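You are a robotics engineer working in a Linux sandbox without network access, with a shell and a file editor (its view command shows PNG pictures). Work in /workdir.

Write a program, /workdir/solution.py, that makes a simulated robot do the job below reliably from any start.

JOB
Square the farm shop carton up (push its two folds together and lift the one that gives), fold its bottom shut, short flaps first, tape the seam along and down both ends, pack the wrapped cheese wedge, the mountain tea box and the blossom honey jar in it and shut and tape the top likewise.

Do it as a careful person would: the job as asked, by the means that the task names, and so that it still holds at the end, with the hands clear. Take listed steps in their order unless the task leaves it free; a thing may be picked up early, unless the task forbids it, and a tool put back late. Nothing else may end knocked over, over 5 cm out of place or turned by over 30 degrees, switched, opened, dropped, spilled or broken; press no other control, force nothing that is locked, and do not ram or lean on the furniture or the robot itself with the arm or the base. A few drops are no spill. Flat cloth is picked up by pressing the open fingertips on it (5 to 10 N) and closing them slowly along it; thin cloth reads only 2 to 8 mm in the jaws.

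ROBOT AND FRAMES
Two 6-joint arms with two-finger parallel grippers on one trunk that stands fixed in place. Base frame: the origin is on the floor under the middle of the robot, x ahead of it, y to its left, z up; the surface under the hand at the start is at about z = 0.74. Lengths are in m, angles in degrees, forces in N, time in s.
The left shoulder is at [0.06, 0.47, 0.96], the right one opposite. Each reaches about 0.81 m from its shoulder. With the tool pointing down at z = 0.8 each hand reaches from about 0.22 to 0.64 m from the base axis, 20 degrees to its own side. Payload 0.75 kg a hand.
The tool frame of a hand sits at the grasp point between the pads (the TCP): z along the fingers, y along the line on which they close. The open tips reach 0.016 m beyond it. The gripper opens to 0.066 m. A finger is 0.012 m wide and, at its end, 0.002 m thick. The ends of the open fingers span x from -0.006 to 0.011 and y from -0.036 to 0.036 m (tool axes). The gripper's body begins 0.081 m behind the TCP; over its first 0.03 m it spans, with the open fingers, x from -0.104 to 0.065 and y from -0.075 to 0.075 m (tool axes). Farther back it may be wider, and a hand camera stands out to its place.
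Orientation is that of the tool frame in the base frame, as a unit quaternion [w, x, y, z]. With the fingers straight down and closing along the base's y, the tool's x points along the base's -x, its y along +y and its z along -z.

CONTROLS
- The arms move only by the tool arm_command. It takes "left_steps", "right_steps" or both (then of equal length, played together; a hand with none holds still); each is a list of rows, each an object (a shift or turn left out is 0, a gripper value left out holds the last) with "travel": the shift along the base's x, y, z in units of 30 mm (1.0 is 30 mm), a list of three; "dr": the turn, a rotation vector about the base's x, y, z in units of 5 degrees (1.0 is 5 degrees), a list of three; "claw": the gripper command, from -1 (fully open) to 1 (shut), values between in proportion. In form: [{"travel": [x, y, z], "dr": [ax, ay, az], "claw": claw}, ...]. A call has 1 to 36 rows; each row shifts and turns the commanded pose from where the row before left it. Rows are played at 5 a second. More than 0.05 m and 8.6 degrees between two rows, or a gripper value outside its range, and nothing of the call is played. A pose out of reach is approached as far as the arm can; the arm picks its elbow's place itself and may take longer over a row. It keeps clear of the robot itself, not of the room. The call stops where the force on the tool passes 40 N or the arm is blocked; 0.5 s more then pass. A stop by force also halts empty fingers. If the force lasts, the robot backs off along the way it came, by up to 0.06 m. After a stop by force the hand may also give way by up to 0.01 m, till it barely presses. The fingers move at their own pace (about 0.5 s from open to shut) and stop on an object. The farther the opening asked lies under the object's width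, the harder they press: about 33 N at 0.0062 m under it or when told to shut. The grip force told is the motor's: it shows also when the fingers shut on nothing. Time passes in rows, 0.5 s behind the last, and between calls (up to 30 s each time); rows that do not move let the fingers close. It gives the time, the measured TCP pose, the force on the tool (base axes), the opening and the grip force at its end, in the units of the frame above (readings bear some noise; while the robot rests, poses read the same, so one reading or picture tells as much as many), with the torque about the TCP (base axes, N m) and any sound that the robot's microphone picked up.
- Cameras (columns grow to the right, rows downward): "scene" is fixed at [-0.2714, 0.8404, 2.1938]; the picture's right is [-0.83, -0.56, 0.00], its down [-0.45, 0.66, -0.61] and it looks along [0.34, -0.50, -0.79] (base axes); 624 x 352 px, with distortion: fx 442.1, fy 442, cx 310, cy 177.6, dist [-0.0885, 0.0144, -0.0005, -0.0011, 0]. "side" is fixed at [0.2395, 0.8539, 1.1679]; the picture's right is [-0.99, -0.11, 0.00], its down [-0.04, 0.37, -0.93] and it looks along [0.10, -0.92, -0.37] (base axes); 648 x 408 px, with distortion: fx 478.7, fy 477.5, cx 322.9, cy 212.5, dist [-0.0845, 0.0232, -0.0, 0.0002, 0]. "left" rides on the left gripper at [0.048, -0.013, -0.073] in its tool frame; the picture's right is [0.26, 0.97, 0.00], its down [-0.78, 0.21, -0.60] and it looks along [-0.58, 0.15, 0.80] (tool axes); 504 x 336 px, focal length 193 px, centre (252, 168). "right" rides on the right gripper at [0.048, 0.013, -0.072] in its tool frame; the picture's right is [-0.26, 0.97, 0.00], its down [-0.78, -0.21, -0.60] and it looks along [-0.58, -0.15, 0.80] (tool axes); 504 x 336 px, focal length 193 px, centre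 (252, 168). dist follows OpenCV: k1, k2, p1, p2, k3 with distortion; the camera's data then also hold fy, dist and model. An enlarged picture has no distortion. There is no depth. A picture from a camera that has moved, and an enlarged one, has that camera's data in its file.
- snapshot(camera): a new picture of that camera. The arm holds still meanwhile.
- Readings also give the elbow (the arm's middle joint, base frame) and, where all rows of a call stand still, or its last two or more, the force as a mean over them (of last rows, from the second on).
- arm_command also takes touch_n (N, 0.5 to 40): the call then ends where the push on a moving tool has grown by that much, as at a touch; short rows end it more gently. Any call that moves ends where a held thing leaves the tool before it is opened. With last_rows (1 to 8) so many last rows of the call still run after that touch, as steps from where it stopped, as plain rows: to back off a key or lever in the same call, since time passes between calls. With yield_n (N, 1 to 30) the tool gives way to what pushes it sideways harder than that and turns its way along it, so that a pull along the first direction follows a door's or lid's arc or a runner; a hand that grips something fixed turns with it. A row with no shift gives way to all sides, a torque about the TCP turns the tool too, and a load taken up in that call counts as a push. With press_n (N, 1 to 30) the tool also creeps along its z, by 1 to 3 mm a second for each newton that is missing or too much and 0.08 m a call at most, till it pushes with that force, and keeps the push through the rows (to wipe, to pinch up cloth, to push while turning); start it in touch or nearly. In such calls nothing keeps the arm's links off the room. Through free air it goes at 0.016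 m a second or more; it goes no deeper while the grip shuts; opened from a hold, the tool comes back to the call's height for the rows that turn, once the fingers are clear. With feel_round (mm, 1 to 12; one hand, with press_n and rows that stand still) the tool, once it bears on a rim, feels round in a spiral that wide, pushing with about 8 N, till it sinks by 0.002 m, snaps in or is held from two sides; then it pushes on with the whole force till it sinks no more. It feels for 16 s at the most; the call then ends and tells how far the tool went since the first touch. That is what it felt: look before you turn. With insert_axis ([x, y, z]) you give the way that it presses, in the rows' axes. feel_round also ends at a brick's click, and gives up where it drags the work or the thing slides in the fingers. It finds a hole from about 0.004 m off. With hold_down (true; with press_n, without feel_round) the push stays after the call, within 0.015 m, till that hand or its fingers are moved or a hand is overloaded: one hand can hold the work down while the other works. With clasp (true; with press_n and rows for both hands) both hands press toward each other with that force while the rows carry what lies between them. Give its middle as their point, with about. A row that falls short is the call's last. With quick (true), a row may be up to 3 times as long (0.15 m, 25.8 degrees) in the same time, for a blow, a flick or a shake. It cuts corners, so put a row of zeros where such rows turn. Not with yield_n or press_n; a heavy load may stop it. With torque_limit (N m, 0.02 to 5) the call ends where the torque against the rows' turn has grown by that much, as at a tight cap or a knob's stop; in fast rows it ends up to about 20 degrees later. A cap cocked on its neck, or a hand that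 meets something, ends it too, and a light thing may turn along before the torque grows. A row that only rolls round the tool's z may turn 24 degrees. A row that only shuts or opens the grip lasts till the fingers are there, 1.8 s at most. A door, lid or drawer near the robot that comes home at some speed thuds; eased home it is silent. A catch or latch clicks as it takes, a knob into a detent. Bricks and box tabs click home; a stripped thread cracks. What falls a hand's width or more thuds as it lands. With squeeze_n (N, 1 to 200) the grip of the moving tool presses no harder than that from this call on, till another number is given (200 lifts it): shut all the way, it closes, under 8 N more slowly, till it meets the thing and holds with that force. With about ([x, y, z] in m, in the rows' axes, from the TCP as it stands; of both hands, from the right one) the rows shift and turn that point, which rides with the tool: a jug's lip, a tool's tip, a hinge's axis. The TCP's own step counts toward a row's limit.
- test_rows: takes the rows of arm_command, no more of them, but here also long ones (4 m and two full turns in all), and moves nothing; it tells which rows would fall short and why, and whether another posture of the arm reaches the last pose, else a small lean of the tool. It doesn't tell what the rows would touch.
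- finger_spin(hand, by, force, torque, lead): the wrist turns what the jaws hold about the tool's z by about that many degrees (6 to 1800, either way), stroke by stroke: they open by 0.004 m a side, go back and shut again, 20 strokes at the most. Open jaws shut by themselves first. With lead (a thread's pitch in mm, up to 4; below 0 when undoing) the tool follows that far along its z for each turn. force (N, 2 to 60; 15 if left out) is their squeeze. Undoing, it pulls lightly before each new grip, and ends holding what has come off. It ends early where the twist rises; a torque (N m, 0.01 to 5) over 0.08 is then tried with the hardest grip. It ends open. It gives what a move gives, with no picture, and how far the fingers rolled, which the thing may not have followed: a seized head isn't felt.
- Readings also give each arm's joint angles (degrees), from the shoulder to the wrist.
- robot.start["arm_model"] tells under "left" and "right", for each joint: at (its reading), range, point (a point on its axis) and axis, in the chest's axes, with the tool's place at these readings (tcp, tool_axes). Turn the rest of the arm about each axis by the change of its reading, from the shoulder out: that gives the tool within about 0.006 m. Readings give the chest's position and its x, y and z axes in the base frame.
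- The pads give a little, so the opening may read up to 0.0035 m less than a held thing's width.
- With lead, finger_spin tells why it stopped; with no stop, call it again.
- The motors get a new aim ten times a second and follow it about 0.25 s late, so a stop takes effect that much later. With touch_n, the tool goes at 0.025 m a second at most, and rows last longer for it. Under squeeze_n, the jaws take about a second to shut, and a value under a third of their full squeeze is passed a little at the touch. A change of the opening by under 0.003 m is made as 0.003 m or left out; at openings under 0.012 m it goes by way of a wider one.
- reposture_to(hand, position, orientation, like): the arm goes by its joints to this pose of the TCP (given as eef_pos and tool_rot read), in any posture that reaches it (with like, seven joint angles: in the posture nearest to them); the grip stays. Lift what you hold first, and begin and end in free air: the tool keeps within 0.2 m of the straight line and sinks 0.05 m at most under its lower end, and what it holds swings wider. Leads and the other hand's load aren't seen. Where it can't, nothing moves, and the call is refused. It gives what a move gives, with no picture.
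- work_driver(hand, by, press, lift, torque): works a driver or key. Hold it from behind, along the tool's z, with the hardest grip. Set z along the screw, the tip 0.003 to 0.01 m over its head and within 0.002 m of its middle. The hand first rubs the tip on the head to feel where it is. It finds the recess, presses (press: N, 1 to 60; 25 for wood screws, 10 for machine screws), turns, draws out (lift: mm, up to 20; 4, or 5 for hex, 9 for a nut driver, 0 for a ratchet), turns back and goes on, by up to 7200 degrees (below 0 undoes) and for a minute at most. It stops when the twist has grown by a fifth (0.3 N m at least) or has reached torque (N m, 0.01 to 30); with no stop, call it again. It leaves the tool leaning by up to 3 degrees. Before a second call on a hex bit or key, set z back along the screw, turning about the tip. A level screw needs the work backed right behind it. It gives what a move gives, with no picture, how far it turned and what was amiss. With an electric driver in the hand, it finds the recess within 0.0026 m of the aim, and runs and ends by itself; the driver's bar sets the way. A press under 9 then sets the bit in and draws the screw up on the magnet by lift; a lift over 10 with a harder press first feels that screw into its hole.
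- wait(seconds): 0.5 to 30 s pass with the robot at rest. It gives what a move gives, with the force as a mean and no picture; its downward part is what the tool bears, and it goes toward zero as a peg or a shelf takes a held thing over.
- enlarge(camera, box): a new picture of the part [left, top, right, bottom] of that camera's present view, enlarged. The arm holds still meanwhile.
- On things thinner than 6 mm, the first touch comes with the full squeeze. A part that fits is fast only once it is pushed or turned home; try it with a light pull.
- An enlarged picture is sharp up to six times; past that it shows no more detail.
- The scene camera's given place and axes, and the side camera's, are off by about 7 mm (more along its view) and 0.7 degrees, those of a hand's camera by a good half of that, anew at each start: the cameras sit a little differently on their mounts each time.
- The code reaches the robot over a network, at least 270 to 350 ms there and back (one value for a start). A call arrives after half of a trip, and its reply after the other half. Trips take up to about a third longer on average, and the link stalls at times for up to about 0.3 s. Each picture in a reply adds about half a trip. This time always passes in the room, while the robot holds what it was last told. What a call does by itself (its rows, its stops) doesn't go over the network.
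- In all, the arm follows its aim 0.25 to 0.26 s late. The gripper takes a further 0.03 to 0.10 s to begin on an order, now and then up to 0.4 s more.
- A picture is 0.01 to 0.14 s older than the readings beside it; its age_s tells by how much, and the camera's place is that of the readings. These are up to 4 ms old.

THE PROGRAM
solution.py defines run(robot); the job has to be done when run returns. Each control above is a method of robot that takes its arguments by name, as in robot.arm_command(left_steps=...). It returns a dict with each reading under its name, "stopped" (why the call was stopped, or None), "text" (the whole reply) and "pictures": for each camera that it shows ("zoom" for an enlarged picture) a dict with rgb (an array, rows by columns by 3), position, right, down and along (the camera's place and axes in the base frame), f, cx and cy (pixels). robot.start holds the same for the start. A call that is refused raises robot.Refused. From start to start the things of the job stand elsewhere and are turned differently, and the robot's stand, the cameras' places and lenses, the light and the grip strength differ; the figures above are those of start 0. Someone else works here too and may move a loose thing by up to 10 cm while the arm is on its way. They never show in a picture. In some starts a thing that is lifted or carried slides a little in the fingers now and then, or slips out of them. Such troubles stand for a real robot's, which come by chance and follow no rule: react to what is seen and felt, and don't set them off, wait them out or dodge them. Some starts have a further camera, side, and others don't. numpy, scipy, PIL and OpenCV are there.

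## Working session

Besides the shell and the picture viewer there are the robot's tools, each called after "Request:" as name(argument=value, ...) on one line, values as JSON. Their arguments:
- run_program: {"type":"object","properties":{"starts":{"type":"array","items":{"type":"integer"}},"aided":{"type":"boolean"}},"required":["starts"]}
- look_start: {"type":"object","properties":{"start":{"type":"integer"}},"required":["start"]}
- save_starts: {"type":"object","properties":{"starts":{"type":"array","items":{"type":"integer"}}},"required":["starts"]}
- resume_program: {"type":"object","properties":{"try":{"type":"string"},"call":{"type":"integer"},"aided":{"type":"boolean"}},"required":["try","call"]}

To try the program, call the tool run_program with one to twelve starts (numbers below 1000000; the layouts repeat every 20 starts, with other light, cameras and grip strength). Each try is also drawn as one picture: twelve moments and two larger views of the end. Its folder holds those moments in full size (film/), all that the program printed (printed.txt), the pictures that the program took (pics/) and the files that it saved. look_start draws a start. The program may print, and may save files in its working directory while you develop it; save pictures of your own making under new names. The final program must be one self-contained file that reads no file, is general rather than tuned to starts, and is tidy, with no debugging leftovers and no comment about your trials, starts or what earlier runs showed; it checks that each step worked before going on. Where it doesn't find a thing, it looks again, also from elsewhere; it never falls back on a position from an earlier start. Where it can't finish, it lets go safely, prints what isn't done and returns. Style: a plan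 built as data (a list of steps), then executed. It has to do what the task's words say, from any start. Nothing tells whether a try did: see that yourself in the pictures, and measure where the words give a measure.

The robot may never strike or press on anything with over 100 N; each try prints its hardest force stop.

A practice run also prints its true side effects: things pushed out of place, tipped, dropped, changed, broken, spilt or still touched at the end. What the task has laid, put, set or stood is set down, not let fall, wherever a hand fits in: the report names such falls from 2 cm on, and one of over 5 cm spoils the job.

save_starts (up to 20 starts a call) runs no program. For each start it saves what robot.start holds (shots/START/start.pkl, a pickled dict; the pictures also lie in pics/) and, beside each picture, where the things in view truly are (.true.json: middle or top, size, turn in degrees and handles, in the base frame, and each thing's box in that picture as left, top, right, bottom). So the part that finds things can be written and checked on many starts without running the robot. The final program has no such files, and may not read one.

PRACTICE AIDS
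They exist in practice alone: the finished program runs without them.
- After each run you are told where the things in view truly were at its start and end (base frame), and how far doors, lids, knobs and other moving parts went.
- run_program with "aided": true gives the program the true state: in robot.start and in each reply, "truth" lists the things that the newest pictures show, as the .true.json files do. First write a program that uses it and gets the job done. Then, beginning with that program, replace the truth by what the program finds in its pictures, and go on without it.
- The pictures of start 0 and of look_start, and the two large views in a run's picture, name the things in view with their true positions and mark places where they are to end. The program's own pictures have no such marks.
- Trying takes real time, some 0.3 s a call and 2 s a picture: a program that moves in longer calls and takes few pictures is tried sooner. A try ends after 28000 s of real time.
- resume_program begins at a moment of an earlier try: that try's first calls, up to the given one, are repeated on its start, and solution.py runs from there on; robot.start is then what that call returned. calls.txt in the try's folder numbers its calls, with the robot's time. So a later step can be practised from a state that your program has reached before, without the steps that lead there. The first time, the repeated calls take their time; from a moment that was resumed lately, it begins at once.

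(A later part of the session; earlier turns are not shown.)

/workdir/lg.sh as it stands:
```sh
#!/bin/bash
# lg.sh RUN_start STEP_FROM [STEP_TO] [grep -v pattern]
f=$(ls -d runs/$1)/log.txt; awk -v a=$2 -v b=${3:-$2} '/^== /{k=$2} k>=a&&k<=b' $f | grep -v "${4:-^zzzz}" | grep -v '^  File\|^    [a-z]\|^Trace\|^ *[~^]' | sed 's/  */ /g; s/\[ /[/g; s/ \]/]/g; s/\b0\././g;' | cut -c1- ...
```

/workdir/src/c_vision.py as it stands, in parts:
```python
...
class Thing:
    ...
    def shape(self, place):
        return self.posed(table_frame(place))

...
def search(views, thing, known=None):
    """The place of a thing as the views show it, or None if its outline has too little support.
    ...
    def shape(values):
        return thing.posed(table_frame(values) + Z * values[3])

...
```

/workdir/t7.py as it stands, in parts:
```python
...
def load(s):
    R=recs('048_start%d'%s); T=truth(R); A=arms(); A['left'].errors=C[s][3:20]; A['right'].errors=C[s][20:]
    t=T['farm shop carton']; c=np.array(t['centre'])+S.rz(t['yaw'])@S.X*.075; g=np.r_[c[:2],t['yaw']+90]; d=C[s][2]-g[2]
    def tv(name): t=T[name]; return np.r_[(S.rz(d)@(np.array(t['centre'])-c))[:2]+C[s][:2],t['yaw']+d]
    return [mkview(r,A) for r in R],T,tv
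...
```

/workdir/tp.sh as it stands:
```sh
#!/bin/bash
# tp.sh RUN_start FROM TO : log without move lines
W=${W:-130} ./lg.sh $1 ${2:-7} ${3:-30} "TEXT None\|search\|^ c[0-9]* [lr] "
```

```bash
cd /workdir; cat > t35.py <<'E'
import re,glob,sys
for f in sorted(glob.glob('runs/08[3-9]_*/log.txt')+glob.glob('runs/09*/log.txt')):
    last=None; step=''
    for l in open(f):
        if l.startswith('=='): step=l.split()[1]
        m=re.search(r'c(\d+) (-?\d+) (-?\d+) (-?\d+) f(\d+) e .*@(-?\d+) (-?\d+) (-?\d+) p(\d+).* ([RS]*)$',l.rstrip('\n'))
        if not m: continue
        g=m.groups()
        if 'S' in g[9] and not (int(g[1])<-110 and int(g[8])>35): print(f[5:-8],step,'c'+g[0],'aim',g[1],g[3],'f'+g[4],'@',g[5],g[6],g[7],'p'+g[8],g[9],'| last R',last)
        if 'R' in g[9]: last=g[5:8]
E
python3 t35.py | cut -c1-130; grep -h -A1 "^   TRUE" runs/08[56]_*/log.txt | grep -A1 "lbf=9.*rbf=9\|ltf" | grep -v '^--' | paste - - | grep "bbf=[89].* lbf=.*Zz\|Zz -1.00 th .. bbf=[89]\|btf=[89]" | sed 's/  */ /g; s/\[ /[/g; s/\b0\././g' | awk '{print $2,$3,$4,$7, $0}' | sed 's/TRUE.*carton//' | cut -c1-70 | head -50
```

```text
083_start0 22 c525 aim 137 -47 f0 @ 157 23 -47 p74 S | last R ('125', '-2', '-39')
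083_start0 22 c663 aim -129 -15 f8 @ -128 4 -20 p26 SR | last R ('-128', '-9', '-68')
083_start0 22 c675 aim -129 0 f8 @ -91 11 12 p20 S | last R ('-128', '4', '-20')
084_start4 9 c292 aim -30 24 f0 @ -29 -1 20 p43 SR | last R ('40', '-14', '10')
084_start4 9 c294 aim 26 24 f0 @ 29 16 13 p47 S | last R ('-29', '-1', '20')
085_start6 9 c268 aim 27 24 f0 @ 45 69 20 p70 S | last R ('123', '12', '-20')
085_start6 9 c521 aim 137 -45 f0 @ 167 -19 -44 p74 S | last R ('126', '-15', '-40')
085_start6 9 c646 aim 61 12 f10 @ 56 17 16 p45 S | last R ('36', '19', '28')
085_start6 9 c710 aim -58 24 f0 @ -59 25 23 p36 S | last R ('-97', '24', '33')
085_start6 9 c806 aim 61 24 f0 @ 66 12 22 p44 S | last R ('29', '14', '28')
085_start9 22 c472 aim 125 24 f0 @ 160 20 11 p69 S | last R ('127', '11', '-16')
085_start9 23 c556 aim -31 24 f0 @ -2 20 26 p38 SR | last R ('46', '16', '13')
085_start9 23 c558 aim 18 24 f0 @ 47 14 17 p42 S | last R ('-2', '20', '26')
085_start9 23 c573 aim 18 24 f0 @ 48 29 25 p42 S | last R ('1', '17', '28')
085_start9 23 c627 aim 18 24 f0 @ 52 10 15 p42 S | last R ('5', '14', '26')
085_start9 23 c642 aim 18 24 f0 @ 62 29 30 p39 S | last R ('12', '17', '33')
085_start9 22 c707 aim 137 -10 f0 @ 150 6 -18 p75 S | last R ('125', '-3', '-41')
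086_start11 10 c188 aim 115 24 f0 @ 141 10 21 p70 S | last R ('111', '4', '9')
086_start11 10 c363 aim 115 24 f0 @ 147 22 12 p70 S | last R ('125', '9', '-16')
086_start4 10 c306 aim -129 -16 f7 @ -127 2 -26 p20 SR | last R ('-75', '5', '14')
086_start4 24 c511 aim 125 -45 f11 @ 126 -18 -44 p78 S | last R ('125', '-20', '-42')
086_start4 24 c540 aim 137 -45 f0 @ 159 -2 -57 p73 S | last R ('126', '-16', '-50')
086_start4 24 c545 aim 125 -31 f11 @ 125 -13 -42 p79 SR | last R ('127', '-5', '-57')
086_start4 24 c553 aim 137 -45 f0 @ 145 -8 -70 p78 S | last R ('125', '-13', '-42')
086_start4 24 c568 aim 125 -31 f10 @ 127 -8 -52 p79 SR | last R ('125', '-4', '-64')
086_start4 24 c575 aim 137 -3 f0 @ 148 6 -37 p77 S | last R ('126', '-8', '-37')
086_start4 24 c584 aim 125 -22 f10 @ 125 -10 -48 p79 SR | last R ('125', '-10', '-60')
c174 [.366 -.02 -20.3   [.362 -.016 -18.872 88.466 86.033 84.324 86.57
c371 [.324 -.045 -37.6   [.32 -.045 -36.388 87.1 88.57 89.966 91.363 9
c483 [.322 -.036 -37.2   [.318 -.035 -35.887 87.634 47.838 80.222 89.8
c490 [.32 -.034 -36.0   [.317 -.034 -34.431 86.255 89.691 90.41 91.897
c587 [.305 .005 -24.4   [.3 .008 -23.286 88.173 88.903 82.5 87.383 81.
c594 [.311 .005 -23.1   [.306 .007 -22.546 87.461 89.126 89.774 90.541
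c748 [.305 .013 -23.7   [.3 .015 -22.521 88.426 86.364 82.972 86.073 8
c755 [.305 .015 -22.4   [.299 .017 -21.663 88.445 89.66 82.715 90.514 
c873 [.303 .027 -19.6   [.298 .03 -18.691 87.934 87.9 82.796 84.931 80
c168 [.352 -.018 -16.7   [.351 -.018 -16.98 87.803 87.711 83.208 87.07
c322 [.34 -.025 -15.0   [.339 -.026 -14.557 88.049 86.776 83.596 84.08
c335 [.34 -.025 -15.0   [.338 -.027 -13.585 -.002] support [.79]
c441 [.377 -.006 -15.8   [.376 -.006 -15.407 92.279 84.334 86.192 88.7
c670 [.366 -.006 -13.9   [.364 -.006 -13.463 91.951 83.528 81.741 81.9
c677 [.363 -.005 -13.6   [.363 -.006 -13.243 92.829 85.486 86.817 90.8
c824 [.356 -.007 -11.7   [.355 -.007 -11.317 92.52 83.86 87.009 85.86 
c166 [.377 -.03 -15.2   [.373 -.028 -15.746 87.481 90.256 82.864 85.81
c294 [.369 -.044 -6.6   [.365 -.042 -6.594 87.711 88.97 82.89 83.11 86
c307 [.369 -.044 -6.6   [.365 -.044 -4.892 -.012] support [.8]
c462 [.383 -.019 -15.0   [.379 -.018 -14.787 92.377 83.802 86.187 89.4
c617 [.379 -.02 -13.8   [.374 -.018 -13.587 92.189 84.621 84.82 86.627
c156 [.356 -.011 -18.3   [.357 -.012 -18.49 87.393 88.646 82.321 87.46
c308 [.345 -.017 -15.4   [.344 -.019 -15.275 87.588 89.768 86.418 87.5
c325 [.345 -.017 -15.4   [.344 -.02 -15.043 87.611 90.672 82.099 86.11
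c332 [.329 -.008 -13.6   [.33 -.011 -13.845 88.204 86.87 82.878 88.726
c591 [.326 -.008 -5.4   [.326 -.01 -5.228 87.965 87.529 83.033 81.431 
c598 [.332 -.006 -17.7   [.331 -.008 -17.431 87.705 88.736 82.396 82.9
c605 [.332 -.005 -18.1   [.332 -.007 -17.733 87.766 90.85 82.582 81.94
c612 [.332 -.005 -17.9   [.332 -.007 -17.873 87.806 91.176 82.438 84.5
c619 [.332 -.005 -17.9   [.331 -.007 -17.747 87.472 90.311 34.281 86.5
c626 [.332 -.004 -17.7   [.332 -.006 -17.721 87.603 91.152 35.634 84.4
c633 [.332 -.005 -18.1   [.332 -.007 -18.008 87.603 91.01 37.078 84.48
c640 [.333 -.005 -18.3   [.332 -.007 -18.183 87.409 90.795 44.71 83.05
c647 [.333 -.005 -18.3   [.332 -.007 -18. 87.294 91.625 34.249 86.644 
c654 [.333 -.005 -18.3   [.332 -.007 -17.949 87.511 90.445 35.531 83.6
c661 [.333 -.005 -18.3   [.333 -.007 -18.147 87.474 91.413 36.398 83.6
c668 [.333 -.005 -18.3   [.333 -.007 -18.283 87.271 90.921 41.835 82.6
c675 [.333 -.005 -18.3   [.333 -.007 -17.886 87.885 90.732 82.93 87.56
c146 [.355 -.014 -19.1   [.361 -.011 -18.358 88.164 88.392 83.618 85.8
c275 [.346 -.024 -11.4   [.351 -.023 -11.244 88.166 86.243 83.285 82.6
c288 [.346 -.024 -11.4   [.351 -.023 -10.547 .013] support [.7]
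c405 [.367 -.009 -15.7   [.371 -.008 -15.411 91.521 82.389 85.394 87.6
c538 [.355 -.015 -12.4   [.36 -.013 -12.028 91.825 81.722 84.171 82.34
c174 [.355 -.018 -19.0   [.357 -.017 -18.692 88.369 84.691 82.612 86.4
c341 [.345 -.027 -15.3   [.345 -.028 -15.033 87.824 84.264 83.441 88.2
c354 [.345 -.027 -15.3   [.344 -.028 -14.421 .003] support [.74]
c478 [.364 -.005 -15.3   [.365 -.006 -15.048 92.376 83.974 86.351 88.8
c641 [.327 . -14.6   [.328 .001 -14.173 91.748 87.597 82.119 83.379 82
c648 [.325 -.004 -16.7   [.327 -.004 -16.33 91.759 87.778 81.38 82.052
c655 [.325 -.004 -16.9   [.326 -.005 -16.596 91.788 87.76 80.037 81.37
```

```bash
cd /workdir; cat > t36.py <<'E'
import re,glob,sys
pat=sys.argv[1] if len(sys.argv)>1 else '08[5-9]'
for f in sorted(glob.glob('runs/%s_*/log.txt'%pat)):
    out=None
    for l in open(f):
        if l.startswith('=='):
            if out: print(out)
            out=None
            if 'far end' in l: out=f[5:-8].replace('start','')+(' B' if 'bottom' in l else ' T'); nw=nt=0
        if out is None: continue
        m=re.search(r'HELD.*\[ *(\S+) +(\S+) +(\S+) *\] sup (\S+) err mm \[ *(\S+) +(\S+) +(\S+) *\]',l)
        if m: out+=' g(%s %s %s|%s)'%tuple(x.rstrip('.') for x in m.groups()[:4])
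        m=re.search(r'c(\d+) (-?\d+) (-?\d+) (-?\d+) f(\d+) e (\S+) (\S+) (\S+) .*@(-?\d+) (-?\d+) (-?\d+) p(\d+) ax (\S+) (\S+) in (\S+) (\S+) (\S+) C (\S+) (\S+) (\S+) ?([RS]*)$',l.rstrip('\n'))
        if not m: continue
        g=m.groups()
        if int(g[1])>120 and int(g[4])>0 and nw<1: nw+=1; out+=' wall aim %s e%s @%s,%s in %s,%s,%s C%s,%s %s'%(g[3],g[7],g[9],g[10],g[14],g[15],g[16],g[17],g[18],g[20])
        if g[3]=='12' and int(g[4])>0 and nt<1: nt+=1; out+=' | top aim %s,%s e%s @%s,%s ax%s in %s,%s,%s C%s,%s %s'%(g[1],g[2],g[5],g[8],g[9],g[13],g[14],g[15],g[16],g[17],g[18],g[20])
E
python3 t36.py | cut -c1-170
```

```text
085_6 B g(1 -2 5|0.59) wall aim -45 e-3 @11,-48 in -6,3,7 C-6,-7 R | top aim 91,0 e12 @125,7 ax-17 in -2,2,3 C-8,-10 
085_6 B g(1 -5 12|0.39) wall aim -45 e-3 @-6,-42 in -6,-0,7 C2,-1 R | top aim 91,0 e2 @93,-11 ax-19 in -3,-1,1 C1,-0 R
085_6 B g(-0 -5 14|0.46) wall aim -45 e-1 @-15,-40 in -6,-0,6 C-18,8 R
085_6 B g(-2 -1 7|0.76) wall aim -45 e-3 @10,-43 in -4,2,7 C1,-5 R | top aim 91,0 e0 @95,12 ax-21 in -1,3,2 C1,-5 R
085_9 B g(-2 -1 10|0.91) wall aim -45 e-3 @10,-41 in -4,1,6 C-9,-11 R | top aim 91,0 e-1 @104,10 ax-20 in -3,2,3 C-9,-10 R
085_9 T g(1 -1 1|0.58) wall aim -45 e-4 @14,-49 in -8,4,6 C-10,-3 R | top aim 91,0 e13 @127,1 ax-10 in -7,4,4 C-10,-3 
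085_9 T g(-2 -1 10|0.91) wall aim -45 e-3 @-3,-41 in -1,1,7 C-5,-3 R | top aim 91,0 e8 @113,-8 ax-13 in -4,1,2 C-6,-3 R
086_0 B g(4 -1 1|0.56) wall aim -45 e-2 @-2,-44 in -8,-1,5 C-7,-11 R | top aim 81,0 e2 @98,2 ax-16 in -7,-1,1 C-7,-11 R
086_0 T g(0 -4 12|0.50) wall aim -45 e-2 @-14,-42 in -5,-1,7 C1,-2 R | top aim 81,0 e1 @88,-8 ax-14 in -3,-1,2 C1,-2 R
086_11 B g(-3 -2 10|0.62) wall aim -45 e-3 @2,-41 in -3,-1,6 C-10,-10 R | top aim 81,0 e0 @100,-3 ax-16 in -3,-0,4 C-10,-10 R
086_11 B g(2 -0 -3|0.35) wall aim -45 e-3 @9,-50 in -9,2,5 C-11,-3 R | top aim 81,0 e13 @124,1 ax-13 in -10,3,4 C-12,-3 R
086_12 B g(6 -2 3|0.59) wall aim -45 e-3 @-7,-43 in -9,-3,4 C-15,-13 R | top aim 81,0 e1 @100,-5 ax-14 in -7,-2,2 C-15,-13 R
086_12 T g(4 -2 1|0.59) wall aim -45 e-3 @-10,-46 in -8,-2,4 C-14,-9 R | top aim 81,0 e8 @112,-9 ax-7 in -9,-1,3 C-14,-9 R
086_4 B g(8 -2 9|0.53) wall aim -45 e-3 @-13,-39 in -8,-4,8 C-9,-9  | top aim 81,12 e2 @83,16 ax-19 in -4,-1,-3 C-10,-11 
086_4 T g(-1 -2 9|0.63) wall aim -45 e-4 @-20,-42 in -8,-3,10 C-2,-0 R | top aim 81,24 e14 @127,-15 ax-6 in -6,-3,4 C-8,-4 
086_6 B g(2 0 -1|0.36) wall aim -45 e-4 @4,-49 in -11,1,5 C-5,-11 R | top aim 81,0 e0 @103,12 ax-15 in -7,1,4 C-6,-11 R
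086_6 T g(2 -0 1|0.34) wall aim -45 e-4 @-2,-49 in -9,0,5 C-2,-7 R | top aim 81,0 e9 @111,-4 ax-10 in -8,0,3 C-2,-7 R
086_7 B g(3 -3 2|0.57) wall aim -45 e-4 @-3,-46 in -8,-1,5 C-16,-9 R | top aim 81,0 e0 @100,-1 ax-13 in -8,-1,3 C-16,-9 R
086_7 T g(2 -2 2|0.35) wall aim -45 e-4 @-6,-46 in -9,1,5 C-15,-2 R | top aim 81,0 e3 @102,-2 ax-16 in -9,1,3 C-16,-2 R
```

```bash
cd /workdir; W=125 ./tp.sh 086_start4 9 11 | sed -n 1,70p | grep -v "^\.*$" | awk 'NR<=6 || NR>=22' | head -48
```

```text
== 9 take the tape gun (call 174)
== 10 tape the bottom's far end (call 189)
 HELD c193 tape gun [8. -2. 9.] sup .53 err mm [7. 6. -4.]
c196 125 0 -45 f9 e 0 -1 -3 M-1.3 @126 -13 -39 p79 ax 6 11 in -8 -4 8 C -9 -9 -1 
..c200 125 0 -24 f9 e -1 0 -4 M-.9 @126 -16 -19 p79 ax 10 12 in -12 -5 8 C -9 -9 -2 
..c206 125 -12 -45 f10 e -7 0 -3 M-1.3 @126 -27 -43 p78 ax 10 12 in -9 -6 10 C -10 -11 -2 
c263 29 12 12 f10 e 5 -1 -5 M-1.0 @56 6 14 p40 ax 2 -13 in -7 -1 5 C -11 -9 -2 R
c267 8 12 12 f10 e 5 -1 -4 M-1.0 @32 6 13 p39 ax 2 -13 in -7 -1 5 C -11 -9 -2 R
c270 -6 12 12 f10 e 4 -1 -5 M-1.0 @19 5 14 p38 ax 2 -13 in -7 -1 5 C -11 -9 -2 R
c274 -27 12 12 f10 e 4 0 -6 M-.9 @0 6 14 p36 ax 2 -13 in -7 -0 6 C -11 -9 -2 R
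c277 -41 12 12 f10 e 5 0 -3 M-1.0 @-16 5 14 p36 ax 1 -13 in -7 -1 6 C -11 -9 -2 R
c281 -62 12 12 f10 e 4 0 -4 M-.9 @-39 7 13 p35 ax 1 -13 in -7 -0 5 C -11 -9 -2 R
. c284 l [.472 .093 1.001] e [. 1.6 -1.2] [.2 .1 .2] F [-12 7 -2] w .0295 q [-33 27 70 -31 66 159]
c288 -62 12 12 f10 e 2 1 0 M-1.4 @-44 12 15 p35 ax -4 -18 in 0 -1 5 C -10 -13 -2 RR
..c292 -74 12 12 f10 e 5 0 -2 M-1.1 @-50 8 14 p33 ax -4 -18 in 0 -1 6 C -10 -13 -2 
c294 -78 12 12 f10 e 5 0 -2 M-1.1 @-54 9 14 p33 ax -4 -18 in 0 -1 6 C -10 -13 -2 R
..c298 -90 12 12 f10 e 6 0 -3 M-1.0 @-65 4 15 p32 ax -4 -17 in -1 -2 7 C -10 -13 -2 
c301 -98 12 12 f10 e 4 0 -3 M-1.0 @-75 5 14 p32 ax -5 -18 in 0 -1 6 C -10 -13 -2 R
c306 -129 12 -16 f7 e -3 -4 1 M1.1 @-127 2 -26 p20 ax 11 -2 in 10 -5 -7 C -5 -15 2 SR
c310 -129 12 -11 f7 e -4 -4 1 M1.1 @-129 11 -15 p19 ax 11 -2 in 10 -4 -5 C -4 -16 3 R
c313 -129 12 -25 f7 e -6 -5 2 M0.8 @-129 11 -25 p18 ax 12 -1 in 10 -4 -5 C -4 -16 3 R
c317 -129 12 -46 f7 e -7 -6 2 M1.2 @-128 10 -46 p18 ax 12 -1 in 10 -4 -6 C -4 -16 3 R
c321 -129 12 -48 f4 e 0 -1 -4 M0.7 @-131 11 -57 p54 ax 8 6 in 10 -3 -5 C -4 -16 3 S
```

```bash
cd /workdir; cat t19.py | head -30; grep "bare\|^== 14\|^== 28" runs/086_start4/log.txt
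```

```text
from vd import *
# rectified faces: t19.py RUN_start step
R=recs(sys.argv[1]); st=int(sys.argv[2]); V=[mkview(r,arms(),True) for r in R if r['tag']==st][-5:]
h=S.BOTTOM_UP if st<20 else S.UPRIGHT
def shape(v): return S.carton_parts(S.Pose(S.vec(v[0],v[1],h),S.rz(v[2])),v[3],v[4:],90*(h<S.BOTTOM_UP))
x,y,yaw=S.fit_carton(V[:2],shape,[np.r_[.355,-.015,-16,90,90,90,90,90]],(0.03,0.03,10,3,10,10,10,10))[:3]
F=S.Pose(S.vec(x,y,h),S.rz(yaw)); out=[]
def rect(v,fn,a,b):
    A,B=np.meshgrid(a,b); px=v.project(F.place(fn(A,B).reshape(-1,3))).reshape(*A.shape,2).astype(np.float32)
    return cv2.remap(v.rec['pic']['rgb'][:,:,::-1],px[...,0],px[...,1],cv2.INTER_CUBIC)
ys=np.arange(.08,-.08,-.0005)
top=rect(V[2],lambda A,B:np.stack([A,B,0*A+S.FLAP_TOP],-1),np.arange(-.115,.115,.0005),ys)
near=rect(V[3],lambda A,B:np.stack([0*A-S.END,B,A+S.FLAP_TOP],-1),np.arange(-.105,.005,.0005),ys)
far=rect(V[4],lambda A,B:np.stack([0*A+S.END,B,A+S.FLAP_TOP],-1),np.arange(.005,-.105,-.0005),ys)
for im,sg in((near,-1),(far,1)):
    for d in(18,36,54): im[:20,(10+2*d) if sg>0 else (210-2*d)]=(255,0,0)
cv2.imwrite(sys.argv[3] if len(sys.argv)>3 else 'v/a.png',np.hstack([near,top,far]))
== 14 check the bottom's tape (call 338)
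   bare [0. 0. 1.] 0
   bare [-1. -0. -0.] 0
   bare [1. 0. 0.] 0
```

```bash
cd /workdir; W=125 ./tp.sh 086_start4 22 24 | grep -v "^\.*$" | head -42
```

```text
== 22 fold the top's long flaps (call 446)
 FAILED c456 an arm was stopped on its way ['fold_top_long_flaps:1538', 'sweep:1523', '_logged_move:2019']
 TRUE c464 [.363 -.009 .792] hd -16.0 Zz 1.00 th 92 bbf=90 btf=4 fbf=90 ftf=47 ltf=87 rbf=90 rtf=89
 carton [.364 -.008 -15.737 92.187 49.835 78.824 -21.921 82.694] support [.79]
== 22 fold the top's long flaps (call 464)
 TRUE c478 [.364 -.005 .792] hd -15.3 Zz 1.00 th 92 bbf=90 btf=90 fbf=90 ftf=90 lbf=90 ltf=90 rbf=90 rtf=90
 carton [.365 -.006 -15.048 92.376 83.974 86.351 88.819 90.127] support [.89]
== 23 take the tape gun (call 478)
== 24 tape the top's far end (call 494)
 HELD c498 tape gun [-1. -2. 9.] sup .63 err mm [5. 8. -6.]
c501 125 0 -45 f9 e 1 -3 -4 M-1.2 @125 -20 -42 p77 ax 4 9 in -8 -3 10 C -2 -0 -0 R
..c505 125 0 -24 f9 e 0 -2 -9 M-.9 @125 -23 -23 p77 ax 5 10 in -9 -3 10 C -3 -0 -0 
c511 125 0 -45 f11 e -2 -2 -4 M-1.3 @126 -18 -44 p78 ax 5 9 in -9 -3 12 C -8 -4 0 S
..c515 125 0 -24 f11 e -4 0 -6 M-1.0 @127 -24 -24 p78 ax 7 11 in -10 -4 12 C -8 -4 0 
..c521 125 -12 -45 f10 e -1 -3 -3 M-1.2 @124 -33 -48 p79 ax 9 9 in -11 -3 10 C -8 -4 0 
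..c525 125 -12 -24 f10 e -3 -1 -8 M-1.0 @126 -38 -29 p78 ax 9 11 in -10 -5 11 C -8 -4 0 
c531 125 12 -45 f10 e -4 -1 -3 M-1.1 @126 -16 -50 p78 ax 7 11 in -12 -4 10 C -8 -4 0 R
..c535 125 12 -24 f10 e -5 0 -7 M-.9 @126 -15 -33 p78 ax 8 11 in -12 -4 10 C -8 -4 0 
c540 137 12 -45 f0 e -1 0 -8 M0.3 @159 -2 -57 p73 ax 3 8 in -11 -1 3 C -8 -4 0 S
c542 125 12 -45 f11 e -4 -1 -5 M-1.2 @127 -5 -57 p78 ax 3 8 in -8 -1 11 C -8 -4 0 R
c545 125 12 -31 f11 e -5 -1 -6 M-1.0 @125 -13 -42 p79 ax 7 10 in -12 -3 11 C -8 -4 0 SR
..c549 125 12 -10 f11 e -5 -1 -6 M-1.0 @124 -15 -21 p79 ax 9 11 in -14 -4 11 C -8 -4 0 
c553 137 0 -45 f0 e 2 -1 -14 M-.1 @145 -8 -70 p78 ax -1 5 in -4 0 -1 C -8 -4 0 S
c555 125 0 -45 f10 e -3 -1 -4 M-1.4 @126 -21 -61 p79 ax 8 8 in -11 -2 9 C -8 -4 0 
..c559 125 0 -24 f10 e -2 -1 -8 M-.6 @127 -27 -42 p79 ax 10 10 in -13 -3 10 C -8 -4 0 
c565 125 24 -45 f10 e -4 0 -5 M-1.4 @125 -4 -64 p79 ax 3 10 in -10 -3 9 C -8 -4 0 R
c568 125 24 -31 f10 e -6 0 -7 M-1.2 @127 -8 -52 p79 ax 5 11 in -12 -3 10 C -8 -4 0 SR
c571 125 24 -17 f10 e -6 0 -6 M-1.0 @126 -8 -37 p79 ax 6 11 in -12 -3 10 C -8 -4 0 R
c575 137 24 -3 f0 e 0 1 -14 M0.4 @148 6 -37 p77 ax -6 7 in -4 -2 -1 C -8 -4 0 S
c578 125 24 -50 f10 e -4 0 -5 M-1.3 @124 -10 -74 p80 ax 4 11 in -10 -4 9 C -8 -4 0 R
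c581 125 24 -36 f10 e -6 0 -5 M-1.1 @125 -10 -60 p79 ax 3 11 in -9 -4 9 C -8 -4 0 R
c584 125 24 -22 f10 e -5 0 -7 M-1.1 @125 -10 -48 p79 ax 3 11 in -10 -3 9 C -8 -4 0 SR
c586 125 24 -15 f10 e -6 0 -6 M-1.1 @125 -10 -39 p79 ax 3 11 in -10 -3 9 C -8 -4 0 R
c589 125 24 -1 f10 e -6 2 -16 M-1.0 @125 -14 -37 p79 ax 0 7 in -11 -4 10 C -8 -4 0 RR
c593 81 24 12 f10 e 14 -8 -23 M-.8 @127 -15 -35 p67 ax -0 -6 in -6 -3 4 C -8 -4 0 
c597 76 24 12 f10 e 17 -8 -22 M-1.0 @128 -14 -33 p66 ax 0 -6 in -6 -3 5 C -8 -4 0 
c601 71 24 12 f10 e 19 -8 -21 M-1.3 @127 -13 -32 p65 ax -0 -6 in -6 -3 4 C -8 -4 0 
c604 66 24 24 f0 e 13 -3 -2 M-.6 @120 1 4 p65 ax 1 6 in -7 -3 4 C -8 -4 0 R
c606 66 24 12 f10 e 19 -8 -18 M-1.1 @125 -9 -27 p65 ax -2 -7 in -3 -2 4 C -8 -4 0 R
c608 66 24 24 f0 e 13 -3 1 M-.4 @119 5 4 p66 ax -2 4 in -4 -3 4 C -8 -4 0 R
c610 61 24 24 f0 e 18 -4 -2 M-.4 @124 5 2 p64 ax -3 4 in -3 -2 5 C -8 -4 0 R
c612 61 24 12 f10 e 21 -9 -21 M-1.2 @124 -6 -30 p64 ax -4 -8 in -1 -1 5 C -8 -4 0 RR
```

```bash
cd /workdir; python3 - <<'E'
import pickle,numpy as np
np.set_printoptions(precision=2,suppress=True)
for s in range(20):
    d=pickle.load(open(f'shots/{s}/start.pkl','rb')); p=d['pictures']['scene']; print(s,np.array(p['position']),np.array(p['along']),round(p['f']),p['rgb'].shape[:2], np.array(d['pictures']['side']['position']) if 'side' in d['pictures'] else '')
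E
ls runs/086_start4 runs/086_start4/film; cat src/c_vision.py | sed -n 1,378p | grep -n "^def \|^class \|    def "
```

```text
0 [-0.27  0.84  2.19] [ 0.34 -0.5  -0.79] 442 (352, 624) [0.24 0.85 1.17]
1 [ 0.24 -0.92  1.43] [ 0.14  0.75 -0.64] 334 (352, 624) [-0.3   0.75  1.27]
2 [0.37 0.66 1.39] [-0.02 -0.78 -0.63] 407 (352, 624) [ 0.77 -0.8   1.07]
3 [-0.05  0.62  1.7 ] [ 0.41 -0.47 -0.78] 369 (352, 624) [ 0.23 -0.93  1.16]
4 [ 0.05 -0.83  1.47] [ 0.31  0.65 -0.69] 442 (352, 624) [0.41 0.68 1.27]
5 [0.58 0.45 1.57] [-0.2  -0.58 -0.79] 406 (352, 624) [-0.59  1.65  1.73]
6 [ 0.19 -0.54  1.57] [ 0.28  0.58 -0.77] 387 (352, 624) [-0.    0.8   1.16]
7 [ 0.11 -0.71  1.44] [ 0.3   0.67 -0.68] 407 (352, 624) [0.03 0.73 1.17]
8 [-0.1   0.56  1.73] [ 0.4  -0.61 -0.68] 442 (352, 624) [0.16 0.61 1.05]
9 [-0.17  0.88  2.08] [ 0.28 -0.62 -0.73] 442 (352, 624) [-0.25  0.43  1.26]
10 [ 0.28 -0.75  1.42] [ 0.16  0.74 -0.66] 368 (352, 624) [0.05 0.75 1.21]
11 [0.45 0.51 1.48] [-0.05 -0.67 -0.74] 374 (352, 624) [0.47 1.06 1.09]
12 [ 0.67 -0.66  1.48] [-0.35  0.57 -0.74] 383 (352, 624) [0.1  0.64 1.22]
13 [0.54 0.56 1.47] [-0.19 -0.7  -0.69] 394 (352, 624) [ 0.06 -0.25  1.77]
14 [0.01 0.43 1.89] [ 0.32 -0.5  -0.81] 442 (352, 624) [-0.04 -0.86  1.25]
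15 [ 0.07 -0.85  1.39] [ 0.42  0.7  -0.58] 412 (352, 624) [0.24 0.7  1.12]
16 [ 0.04 -0.76  1.36] [ 0.42  0.68 -0.6 ] 442 (352, 624) [0.36 0.71 1.11]
17 [-0.15  0.45  1.83] [ 0.39 -0.52 -0.76] 442 (352, 624) [0.74 0.58 1.05]
18 [ 0.22 -0.8   1.37] [ 0.14  0.76 -0.63] 415 (352, 624) [0.11 0.77 1.18]
19 [0.69 0.54 1.88] [-0.22 -0.51 -0.83] 442 (352, 624) [ 0.17 -0.07  1.75]
runs/086_start4:
calls.txt
film
film.png
log.txt
pics
printed.txt
solution.py
state.pkl
views.pkl

runs/086_start4/film:
00_0s.png
01_625s.png
02_729s.png
03_1057s.png
04_1431s.png
05_1474s.png
06_1499s.png
07_1530s.png
08_1560s.png
09_1580s.png
10_1668s.png
11_1908s.png
17:class View:
20:    def __init__(self, arm, picture):
38:    def camera(self, errors=None):
45:    def project(self, points, camera=None):
50:    def on_level(self, pixel, height):
56:    def cover(self, solids, camera=None):
69:    def with_glare(self, mask):
78:    def evidence(self, colour):
94:def sample(image, pixels):
98:def outline(view, parts, camera):
121:def points_of(rows, parts):
127:def match_edges(view, parts, camera, reach):
152:class Fit:
158:    def support(self):
162:def fit_outline(views, shape, guess, spread, reaches=(14, 7, 3), cameras=None):
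169:    def misses(scaled):
175:    def costs(scaled):
189:def covered(views, parts):
195:def overlap(views, parts):
200:def blobs(view, colour, height):
219:def carton_parts(frame, corner, upper=(0, 0, 0, 0), lower=0):
236:def lying_frame(x, y, yaw, corner):
240:def lying_carton(values):
244:def table_frame(place):
249:class Thing:
259:    def shape(self, place):
262:    def posed(self, frame):
265:    def footprint(self, place):
268:    def touches(self, place, points, margin):
291:def likely_places(views, thing):
301:def search(views, thing, known=None):
304:    def shape(values):
307:    def filled(fit):
321:def calibrate(rig, views, guess):
323:    def errors(values, side):
344:def looking_at(arm, target, distance, toward, tilt, yaw):
350:def viewpoints(arm, target, distances, floor, tilts=(8, 25, 42), near=0.2, far=0.56):
362:def nearest(side, poses):
368:def most_varied(arm, poses, count):
```

```bash
cd /workdir; cat src/c_vision.py
```

```text
# ---------------------------------------------------------------------------------------------
# Seeing: pictures, and fitting a thing's outline to them
# ---------------------------------------------------------------------------------------------

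COLOURS = {     # ranges of hue (degrees) and saturation
    "card": ((24, 39), (0.23, 0.58)),
    "yellow": ((38.5, 70), (0.2, 0.64)),
    "gold": ((33.5, 58), (0.55, 1)),
    "green": ((85, 175), (0.13, 1)),
    "red": ((-15, 14), (0.42, 1)),
    "tape": ((17, 37), (0.57, 1))}
LABELLED = ("yellow", "green")          # things of these colours bear white print
PLATFORM = block([-0.2, 0.19], [-0.66, 0.66], [0.79, 0.835])


class View:
    """A picture from a hand camera, with its colours made neutral and the robot masked out."""

    def __init__(self, arm, picture):
        self.arm, self.joints, self.tool = arm, arm.joints, arm.pose
        self.on_hand = mounting(arm, picture)
        self.focal, self.centre = picture["f"], vec(picture["cx"], picture["cy"]) - 0.5
        rgb = cv2.GaussianBlur(picture["rgb"].astype(np.float32), (0, 0), 0.6) + 1
        tints = (rgb / rgb.mean(2, keepdims=True))[(rgb.min(2) > 50) & (rgb.max(2) < 235)][::7]
        cast = np.ones(3)
        for within in (0.2, 0.1, 0.05):
            cast = np.median(np.r_[[cast], tints[np.abs(tints - cast).max(1) < within]], axis=0)
        rgb = (rgb / cast).astype(np.float32)
        hue, self.saturation, self.value = cv2.split(cv2.cvtColor(rgb, cv2.COLOR_RGB2HSV))
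        self.hue, self.chroma = wrap(hue), rgb - rgb.mean(2, keepdims=True)
        finger = np.r_[block([-0.006, 0.011], [-0.003, 0.005], [0.018]),
                       block([-0.028, 0.028], [0.003, 0.029], [-0.045])] + Y * arm.opening / 2
        self.past_fingers = ~self.cover([self.tool.place(finger), self.tool.place(finger * (1, -1, 1))])
        self.known = self.past_fingers & ~self.cover([PLATFORM]) & (self.value > 35)
        self.maps = {}

    def camera(self, errors=None):
        """The camera's true pose, by the arm's known errors or by trial ones."""
        errors = self.arm.errors if errors is None else errors
        tool = true_pose(self.arm.side, self.joints, errors)
        return Pose(tool.place(self.on_hand.p + errors[CAMERA_SHIFT]),
                    tool.R @ turn(errors[CAMERA_TURN]) @ self.on_hand.R)

    def project(self, points, camera=None):
        camera = camera or self.camera()
        local = (points - camera.p) @ camera.R
        return self.centre + self.focal * local[..., :2] / np.maximum(local[..., 2:], 0.005)

    def on_level(self, pixel, height):
        """The point at a given height that a pixel shows."""
        camera = self.camera()
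        ray = camera.R @ np.r_[(pixel - self.centre) / self.focal, 1]
        return camera.p + ray * (height - camera.p[2]) / min(ray[2], -0.01)

    def cover(self, solids, camera=None):
        """The pixels that convex solids cover."""
        camera = camera or self.camera()
        mask = np.zeros(self.value.shape, np.uint8)
        for corners in solids:
            depth = (corners - camera.p) @ camera.R[:, 2] - 0.005
            cuts = [a + (b - a) * da / (da - db) for a, da in zip(corners[depth > 0], depth[depth > 0])
                    for b, db in zip(corners[depth <= 0], depth[depth <= 0])]
            if depth.max() > 0:
                pixels = self.project(np.array([*corners[depth > 0], *cuts]), camera)
                cv2.fillConvexPoly(mask, cv2.convexHull(np.int32(pixels * 4)), 1, shift=2)
        return mask > 0

    def with_glare(self, mask):
        """Adds the small bright patches that border on a mask, since bare metal mirrors the lamps."""
        least = np.where(self.hue > 33, max(195, 1.2 * np.median(self.value)), 228)
        _, patches = cv2.connectedComponents(cv2.medianBlur(((self.value > least) & ~mask).astype(np.uint8), 3))
        near = cv2.dilate(mask.astype(np.uint8), np.ones((7, 7)))
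        sizes, borders = np.bincount(patches.ravel()), np.bincount(patches.ravel(), near.ravel())
        glare = ((borders > 0.5 * np.sqrt(sizes)) & (sizes < 3500))[patches]
        return cv2.morphologyEx((mask | glare).astype(np.uint8), cv2.MORPH_CLOSE, np.ones((3, 3))) > 0

    def evidence(self, colour):
        """For each pixel 1 where it has the colour, -1 where it has not and 0 where it is hidden."""
        if colour not in self.maps:
            hues, saturations = COLOURS[colour]
            mask = ((hues[0] < self.hue) & (self.hue < hues[1]) & (self.value > (25 if colour == "red" else 42))
                    & (saturations[0] < self.saturation) & (self.saturation <= saturations[1]))
            mask = cv2.medianBlur(mask.astype(np.uint8), 3) > 0
            if colour == "gold":
                mask = self.with_glare(mask)
            if colour in LABELLED:
                mask = binary_fill_holes(mask)
            telling = (self.value > 65 * (colour != "red")) & ((self.value < 240) | (colour not in LABELLED))
            self.maps[colour] = np.where(mask, 1, -1 * telling).astype(np.float32) * self.known
        return self.maps[colour]


def sample(image, pixels):
    return map_coordinates(image, [pixels[..., 1], pixels[..., 0]], order=1)


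def outline(view, parts, camera):
    """Points on the outline of convex parts: the two corners that each lies between, its share of
    the way from one to the other, its outward normal in the picture and its part's colour."""
    rows, first = [], 0
    covers = {colour: view.cover([c for other, c in parts if other == colour], camera).astype(np.float32)
              for colour in {colour for colour, _ in parts}}
    for colour, corners in parts:
        pixels = view.project(corners, camera)
        hull = cv2.convexHull(pixels.astype(np.float32), returnPoints=False)[:, 0]
        ahead = (corners - camera.p) @ camera.R[:, 2] > 0.01
        for a, b in zip(hull, np.roll(hull, -1)):
            side = pixels[b] - pixels[a]
            count = min(int(norm(side) / 6 + 0.7), 60) * (ahead[a] and ahead[b])
            rows += [(first + a, first + b, (k + 0.5) / count, side[1] / norm(side), -side[0] / norm(side),
                      list(COLOURS).index(colour)) for k in range(count)]
        first += len(corners)
    rows = np.array(rows).reshape(-1, 6)
    beyond = view.project(points_of(rows, parts), camera) + 3 * rows[:, 3:5]
    for colour, cover in covers.items():
        rows[(rows[:, 5] == list(COLOURS).index(colour)) & (sample(cover, beyond) > 0.5), 5] = -1
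    return rows[rows[:, 5] >= 0]


def points_of(rows, parts):
    corners = np.concatenate([corners for _, corners in parts])
    a, b, share = corners[rows[:, 0].astype(int)], corners[rows[:, 1].astype(int)], rows[:, 2:3]
    return a + (b - a) * share


def match_edges(view, parts, camera, reach):
    """The outline's points that have an edge of their colour within reach (pixels), where those
    edges lie, and how many points are in plain sight."""
    rows = outline(view, parts, camera)
    pixels, normals = view.project(points_of(rows, parts), camera), rows[:, 3:5]
    steps = np.arange(-reach - 3, reach + 4)
    lines = pixels[:, None] + steps[:, None] * normals[:, None]
    profile = np.zeros(lines.shape[:2])
    for k in np.unique(rows[:, 5]):
        profile[rows[:, 5] == k] = sample(view.evidence(list(COLOURS)[int(k)]), lines[rows[:, 5] == k])
    pairs = (profile[:, 1:] + profile[:, :-1]) / 2
    strength = np.minimum(pairs[:, :-5], -pairs[:, 5:])
    best = (np.minimum(strength, 0.7) - 0.2 * np.abs(steps[3:-3]) / reach).argmax(1)
    found = strength[np.arange(len(rows)), best] > 0.5
    near = steps[3:-3][best, None] + np.arange(-3.5, 3.6, 0.5)
    lines = pixels[:, None] + near[..., None] * normals[:, None]
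    tones = np.stack([sample(view.chroma[..., k], lines) for k in range(3)], axis=2)
    change = np.linalg.norm(tones[:, 2:] - tones[:, :-2], axis=2)
    weight = np.maximum(change - 0.5 * change.max(1, keepdims=True, initial=0), 0) + 1e-9
    edges = pixels + normals * ((weight * near[:, 1:-1]).sum(1) / weight.sum(1))[:, None]
    in_sight = np.abs(profile[:, [reach, -reach - 1]]).min(1) > 0.9
    return rows[found], edges[found], int((in_sight | found).sum())


@dataclass
class Fit:
    values: np.ndarray
    matched: np.ndarray     # by view: points of the outline that lie on an edge
    in_sight: np.ndarray    # by view: points of the outline that are not hidden

    @property
    def support(self):
        return self.matched.sum() / (self.in_sight.sum() + 5)


def fit_outline(views, shape, guess, spread, reaches=(14, 7, 3), cameras=None):
    """Adjusts the values of shape(values), a list of (colour, corners), till its outline lies on
    the views' edges. spread says how far each value is likely to be from its guess."""
    fixed = [view.camera() for view in views]
    cameras = cameras or (lambda _: fixed)
    guess, spread = np.asarray(guess, float), np.asarray(spread, float)

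    def misses(scaled):
        values = guess + scaled * spread
        parts = shape(values)
        return [((view.project(points_of(rows, parts), camera) - edges) * rows[:, 3:5]).sum(1)
                for view, camera, (rows, edges, _) in zip(views, cameras(values), matches)]

    def costs(scaled):
        pixels = np.concatenate(misses(scaled))
        return np.r_[pixels / (1 + (pixels / slack) ** 2) ** 0.35, 2 * scaled]

    scaled = np.zeros(len(guess))
    for reach in reaches:
        values, slack = guess + scaled * spread, reach / 3
        parts = shape(values)
        matches = [match_edges(view, parts, camera, reach) for view, camera in zip(views, cameras(values))]
        scaled = least_squares(costs, scaled, max_nfev=5).x
    return Fit(guess + scaled * spread, np.array([(np.abs(m) < 1.5).sum() for m in misses(scaled)]),
               np.array([count for _, _, count in matches]))


def covered(views, parts):
    """The evidence for the parts' colours in all the pixels that they cover."""
    return np.concatenate([view.evidence(colour)[view.cover([c for other, c in parts if other == colour])]
                           for view in views for colour in {colour for colour, _ in parts}])


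def overlap(views, parts):
    evidence = covered(views, parts)
    return evidence.sum() / (np.abs(evidence).sum() + 100)


def blobs(view, colour, height):
    """Where over the table the larger patches of a colour lie, if they are at a given height."""
    _, _, stats, middles = cv2.connectedComponentsWithStats((view.evidence(colour) > 0).astype(np.uint8))
    order = [k for k in np.argsort(-stats[:, 4]) if k and stats[k, 4] > 60]
    spots = [view.on_level(middles[k], height) for k in order]
    return [spot[:2] for spot in spots if 0.15 < spot[0] < 0.8 and -0.9 < spot[1] < 0.55][:5]


# ---------------------------------------------------------------------------------------------
# The things of the job
# ---------------------------------------------------------------------------------------------

LENGTH, WIDTH, FLAP, BOARD = 0.22, 0.15, 0.075, 0.003       # the carton's inner measures
LONG_HINGE, SHORT_HINGE = 0.051, 0.047                      # from its middle along its height
FLAT = 2.3                                                  # its corner's angle while it lies flat
UPRIGHT, BOTTOM_UP = 0.7925, 0.8665                         # its middle's height, on its bottom or on flaps
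LYING = np.array([Y, Z, X]).T


def carton_parts(frame, corner, upper=(0, 0, 0, 0), lower=0):
    """The carton's walls and flaps. The frame's x is along its length and z toward the upper flaps,
    whose angles are given in the order -y, +x, +y, -x; corner is the angle between its walls."""
    across = vec(-cos(corner), sin(corner), 0) * WIDTH / 2
    posts = [s * X * LENGTH / 2 + t * across for s, t in ((-1, -1), (1, -1), (1, 1), (-1, 1))]
    solids = []
    for k, angle in enumerate(upper):
        start, end = posts[k], posts[(k + 1) % 4]
        length, hinge = norm(end - start), (LONG_HINGE, SHORT_HINGE)[k % 2]
        wall = Pose(start, rz(heading(end - start)))
        solids.append(wall.place(block([0, length], [-BOARD, 0], [-hinge, hinge])))
        flap = block([BOARD, length - BOARD], [-BOARD / 2, BOARD / 2], [0, FLAP])
        for end, fold in ((1, angle), (-1, lower)):
            solids.append(wall.place((flap @ rx(fold) + vec(0, -BOARD / 2, hinge)) * (1, 1, end)))
    return [("card", frame.place(solid)) for solid in solids]


def lying_frame(x, y, yaw, corner):
    return Pose(vec(x, y, TABLE + BOARD + sin(corner) * WIDTH / 2), rz(yaw) @ LYING)


def lying_carton(values):
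    return carton_parts(lying_frame(*values), values[3])


def table_frame(place):
    return Pose(vec(place[0], place[1], TABLE), rz(place[2]))


@dataclass(eq=False)
class Thing:
    """A rigid thing on the table; its place is its x, y and yaw."""
    name: str
    parts: list                 # (colour, corners) in its own frame; it is spotted by the first
    turns: range                # the yaws from which it is fitted
    room: np.ndarray            # half its length, half its width, and its height
    grip: np.ndarray = None     # where the TCP holds it, in its own frame
    grip_turns: tuple = None    # the hand's yaws about it
    grip_width: float = None

    def shape(self, place):
        return self.posed(table_frame(place))

    def posed(self, frame):
        return [(colour, frame.place(corners)) for colour, corners in self.parts]

    def footprint(self, place):
        return table_frame(place).place(block(np.linspace(-1, 1, 7), (-1, 0, 1), [0]) * self.room)

    def touches(self, place, points, margin):
        frame = table_frame(place)
        return bool((np.abs((points - frame.p) @ frame.R) < self.room + margin).all(1).any())


CHEESE = Thing("cheese wedge", [("yellow", np.r_[block([-0.0595], [-0.0265, 0.0265], [0, 0.038]),
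                                                 block([0.0595], [-0.012, 0.012], [0, 0.038])])],
               range(0, 360, 20), vec(0.06, 0.026, 0.04), vec(-0.008, 0, 0.03), (0, 180), 0.04)
TEA = Thing("tea box", [("green", block([-0.0545, 0.0545], [-0.0255, 0.0255], [0, 0.039]))],
            range(0, 180, 20), vec(0.055, 0.026, 0.04), vec(0, 0, 0.03), (0, 180), 0.051)
JAR = Thing("honey jar", [("gold", drum(0, 0, 0.021, [0.043, 0.062]))],
            range(1), vec(0.026, 0.026, 0.062), vec(0, 0, 0.05), tuple(range(0, 360, 30)), 0.043)
HANDLE = rounded((-0.192, -0.0575), (-0.039, -0.015), (0.012, 0.046), 0.006)
GUN = Thing("tape gun", [("red", drum(0, 0, 0.0364, [0.053, 0.054])), ("tape", drum(0, 0, 0.0538, [0.004, 0.054])),
                         ("red", HANDLE)],
            range(0, 360, 15), vec(0.19, 0.075, 0.06), vec(-0.0817, -0.027, 0.019), (180, 187, 173, 194), 0.023)
FLAT_CARTON = Thing("flat carton", [(colour, corners - Z * TABLE) for colour, corners in lying_carton((0, 0, 0, FLAT))],
                    range(-90, 90, 15), vec(0.127, 0.187, 0.012))
GOODS = (CHEESE, TEA, JAR)
ROLLER = vec(0.1053, -0.0618, 0.029)    # the middle of the gun's roller, in the gun's frame
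ROLLER_RADIUS, ROLLER_HALF = 0.012, 0.025


def likely_places(views, thing):
    """Rough places of a thing, by how well it would cover patches of its colour, the best first."""
    colour, corners = thing.parts[0]
    shifts = block(*[(-0.05, 0, 0.05) if thing is FLAT_CARTON else [0]] * 2, [0])
    places = [np.r_[spot, yaw] + shift for spot in blobs(views[0], colour, TABLE + corners[:, 2].mean())
              for shift in shifts for yaw in thing.turns]
    scores = np.array([covered(views, thing.shape(place)).sum() for place in places])
    return [places[k] for k in np.argsort(-scores)[:5] if scores[k] > 0]


def search(views, thing, known=None):
    """The place of a thing as the views show it, or None if its outline has too little support.
    Of yaws that look alike, it gives the one nearest to that of a known place."""
    def shape(values):
        return thing.posed(table_frame(values) + Z * values[3])

    def filled(fit):
        return overlap(views, [part for part in shape(fit.values) if part[0] == thing.parts[0][0]])

    guesses = likely_places(views, thing) + ([] if known is None else [known])
    fits = [fit_outline(views, shape, np.r_[place, 0], (0.05, 0.05, 30, 0.003), (20, 10, 5, 3)) for place in guesses]
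    least = 0.55 if known is None else 0.35
    fits = [fit for fit in fits if fit.support > least and filled(fit) > 0.3 and abs(fit.values[3]) < 0.012]
    if not fits:
        return None
    x, y, yaw, _ = max(fits, key=lambda fit: (3 * fit.matched - fit.in_sight).sum()).values
    near = 0 if known is None else known[2]
    return vec(x, y, near + wrap(yaw - near, thing.turns.stop - thing.turns.start))


def calibrate(rig, views, guess):
    """Finds both arms' errors, and the flat carton's place, from views of that carton."""
    def errors(values, side):
        return values[3:].reshape(2, -1)[list(SIDES).index(side)]

    fit = fit_outline(views, FLAT_CARTON.shape,
                      np.r_[guess, 0 * ERROR_SPREAD, 0 * ERROR_SPREAD],
                      np.r_[0.05, 0.05, 10, ERROR_SPREAD, ERROR_SPREAD], (40, 25, 15, 8, 4, 3, 3),
                      lambda values: [view.camera(errors(values, view.arm.side)) for view in views])
    for side in SIDES:
        rig[side].errors = errors(fit.values, side)
        rig[side].aim = rig[side].pose
    return fit


# ---------------------------------------------------------------------------------------------
# Choosing where to look from
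# ---------------------------------------------------------------------------------------------

GAZE = ry(-16)                          # its z is the middle of what a hand camera sees past the fingers
PARK = {side: Pose(vec(0.3, 0.42 * s, 1.06), rz(-10 * s) @ DOWN, WIDE) for side, s in SIDES.items()}


def looking_at(arm, target, distance, toward, tilt, yaw):
    """The pose in which a hand's camera sees a target along a line that leans toward a heading."""
    sight = leaning(toward, tilt, yaw)
    return tips_at(target - sight[:, 2] * distance, sight @ GAZE.T, arm.camera.p, opening=WIDE)


def viewpoints(arm, target, distances, floor, tilts=(8, 25, 42), near=0.2, far=0.56):
    """All poses on a coarse grid from which a hand's camera has a clear view of a target."""
    poses = []
    for way in itertools.product(distances, range(0, 360, 30), tilts, range(0, 360, 30)):
        pose = looking_at(arm, target, *way)
        points = pose.place(HAND_POINTS)
        if (points[:, 2].min() > floor and points[:, 0].max() < far and pose.place(arm.camera.p)[0] > near
                and reachable(arm.side, pose)):
            poses.append(pose)
    return poses


def nearest(side, poses):
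    """The pose whose posture is nearest to the parked one."""
    parked = inverse(side, PARK[side])
    return min(poses, key=lambda pose: norm(inverse(side, pose) - parked))


def most_varied(arm, poses, count):
    """So many of the poses, starting with the nearest, that their joint angles differ most."""
    joints = np.array([inverse(arm.side, pose) for pose in poses])
    gaps = np.linalg.norm((joints[:, None] - joints) * (1.5, 1.5, 1.5, 1, 1, 0.5), axis=2)
    chosen = [int(np.abs(joints - arm.joints).max(1).argmin())]
    while len(chosen) < count:
        chosen.append(int(gaps[chosen].min(0).argmax()))
    tour = [chosen.pop(0)]
    while chosen:
        tour.append(chosen.pop(gaps[tour[-1], chosen].argmin()))
    return [poses[k] for k in tour]
```

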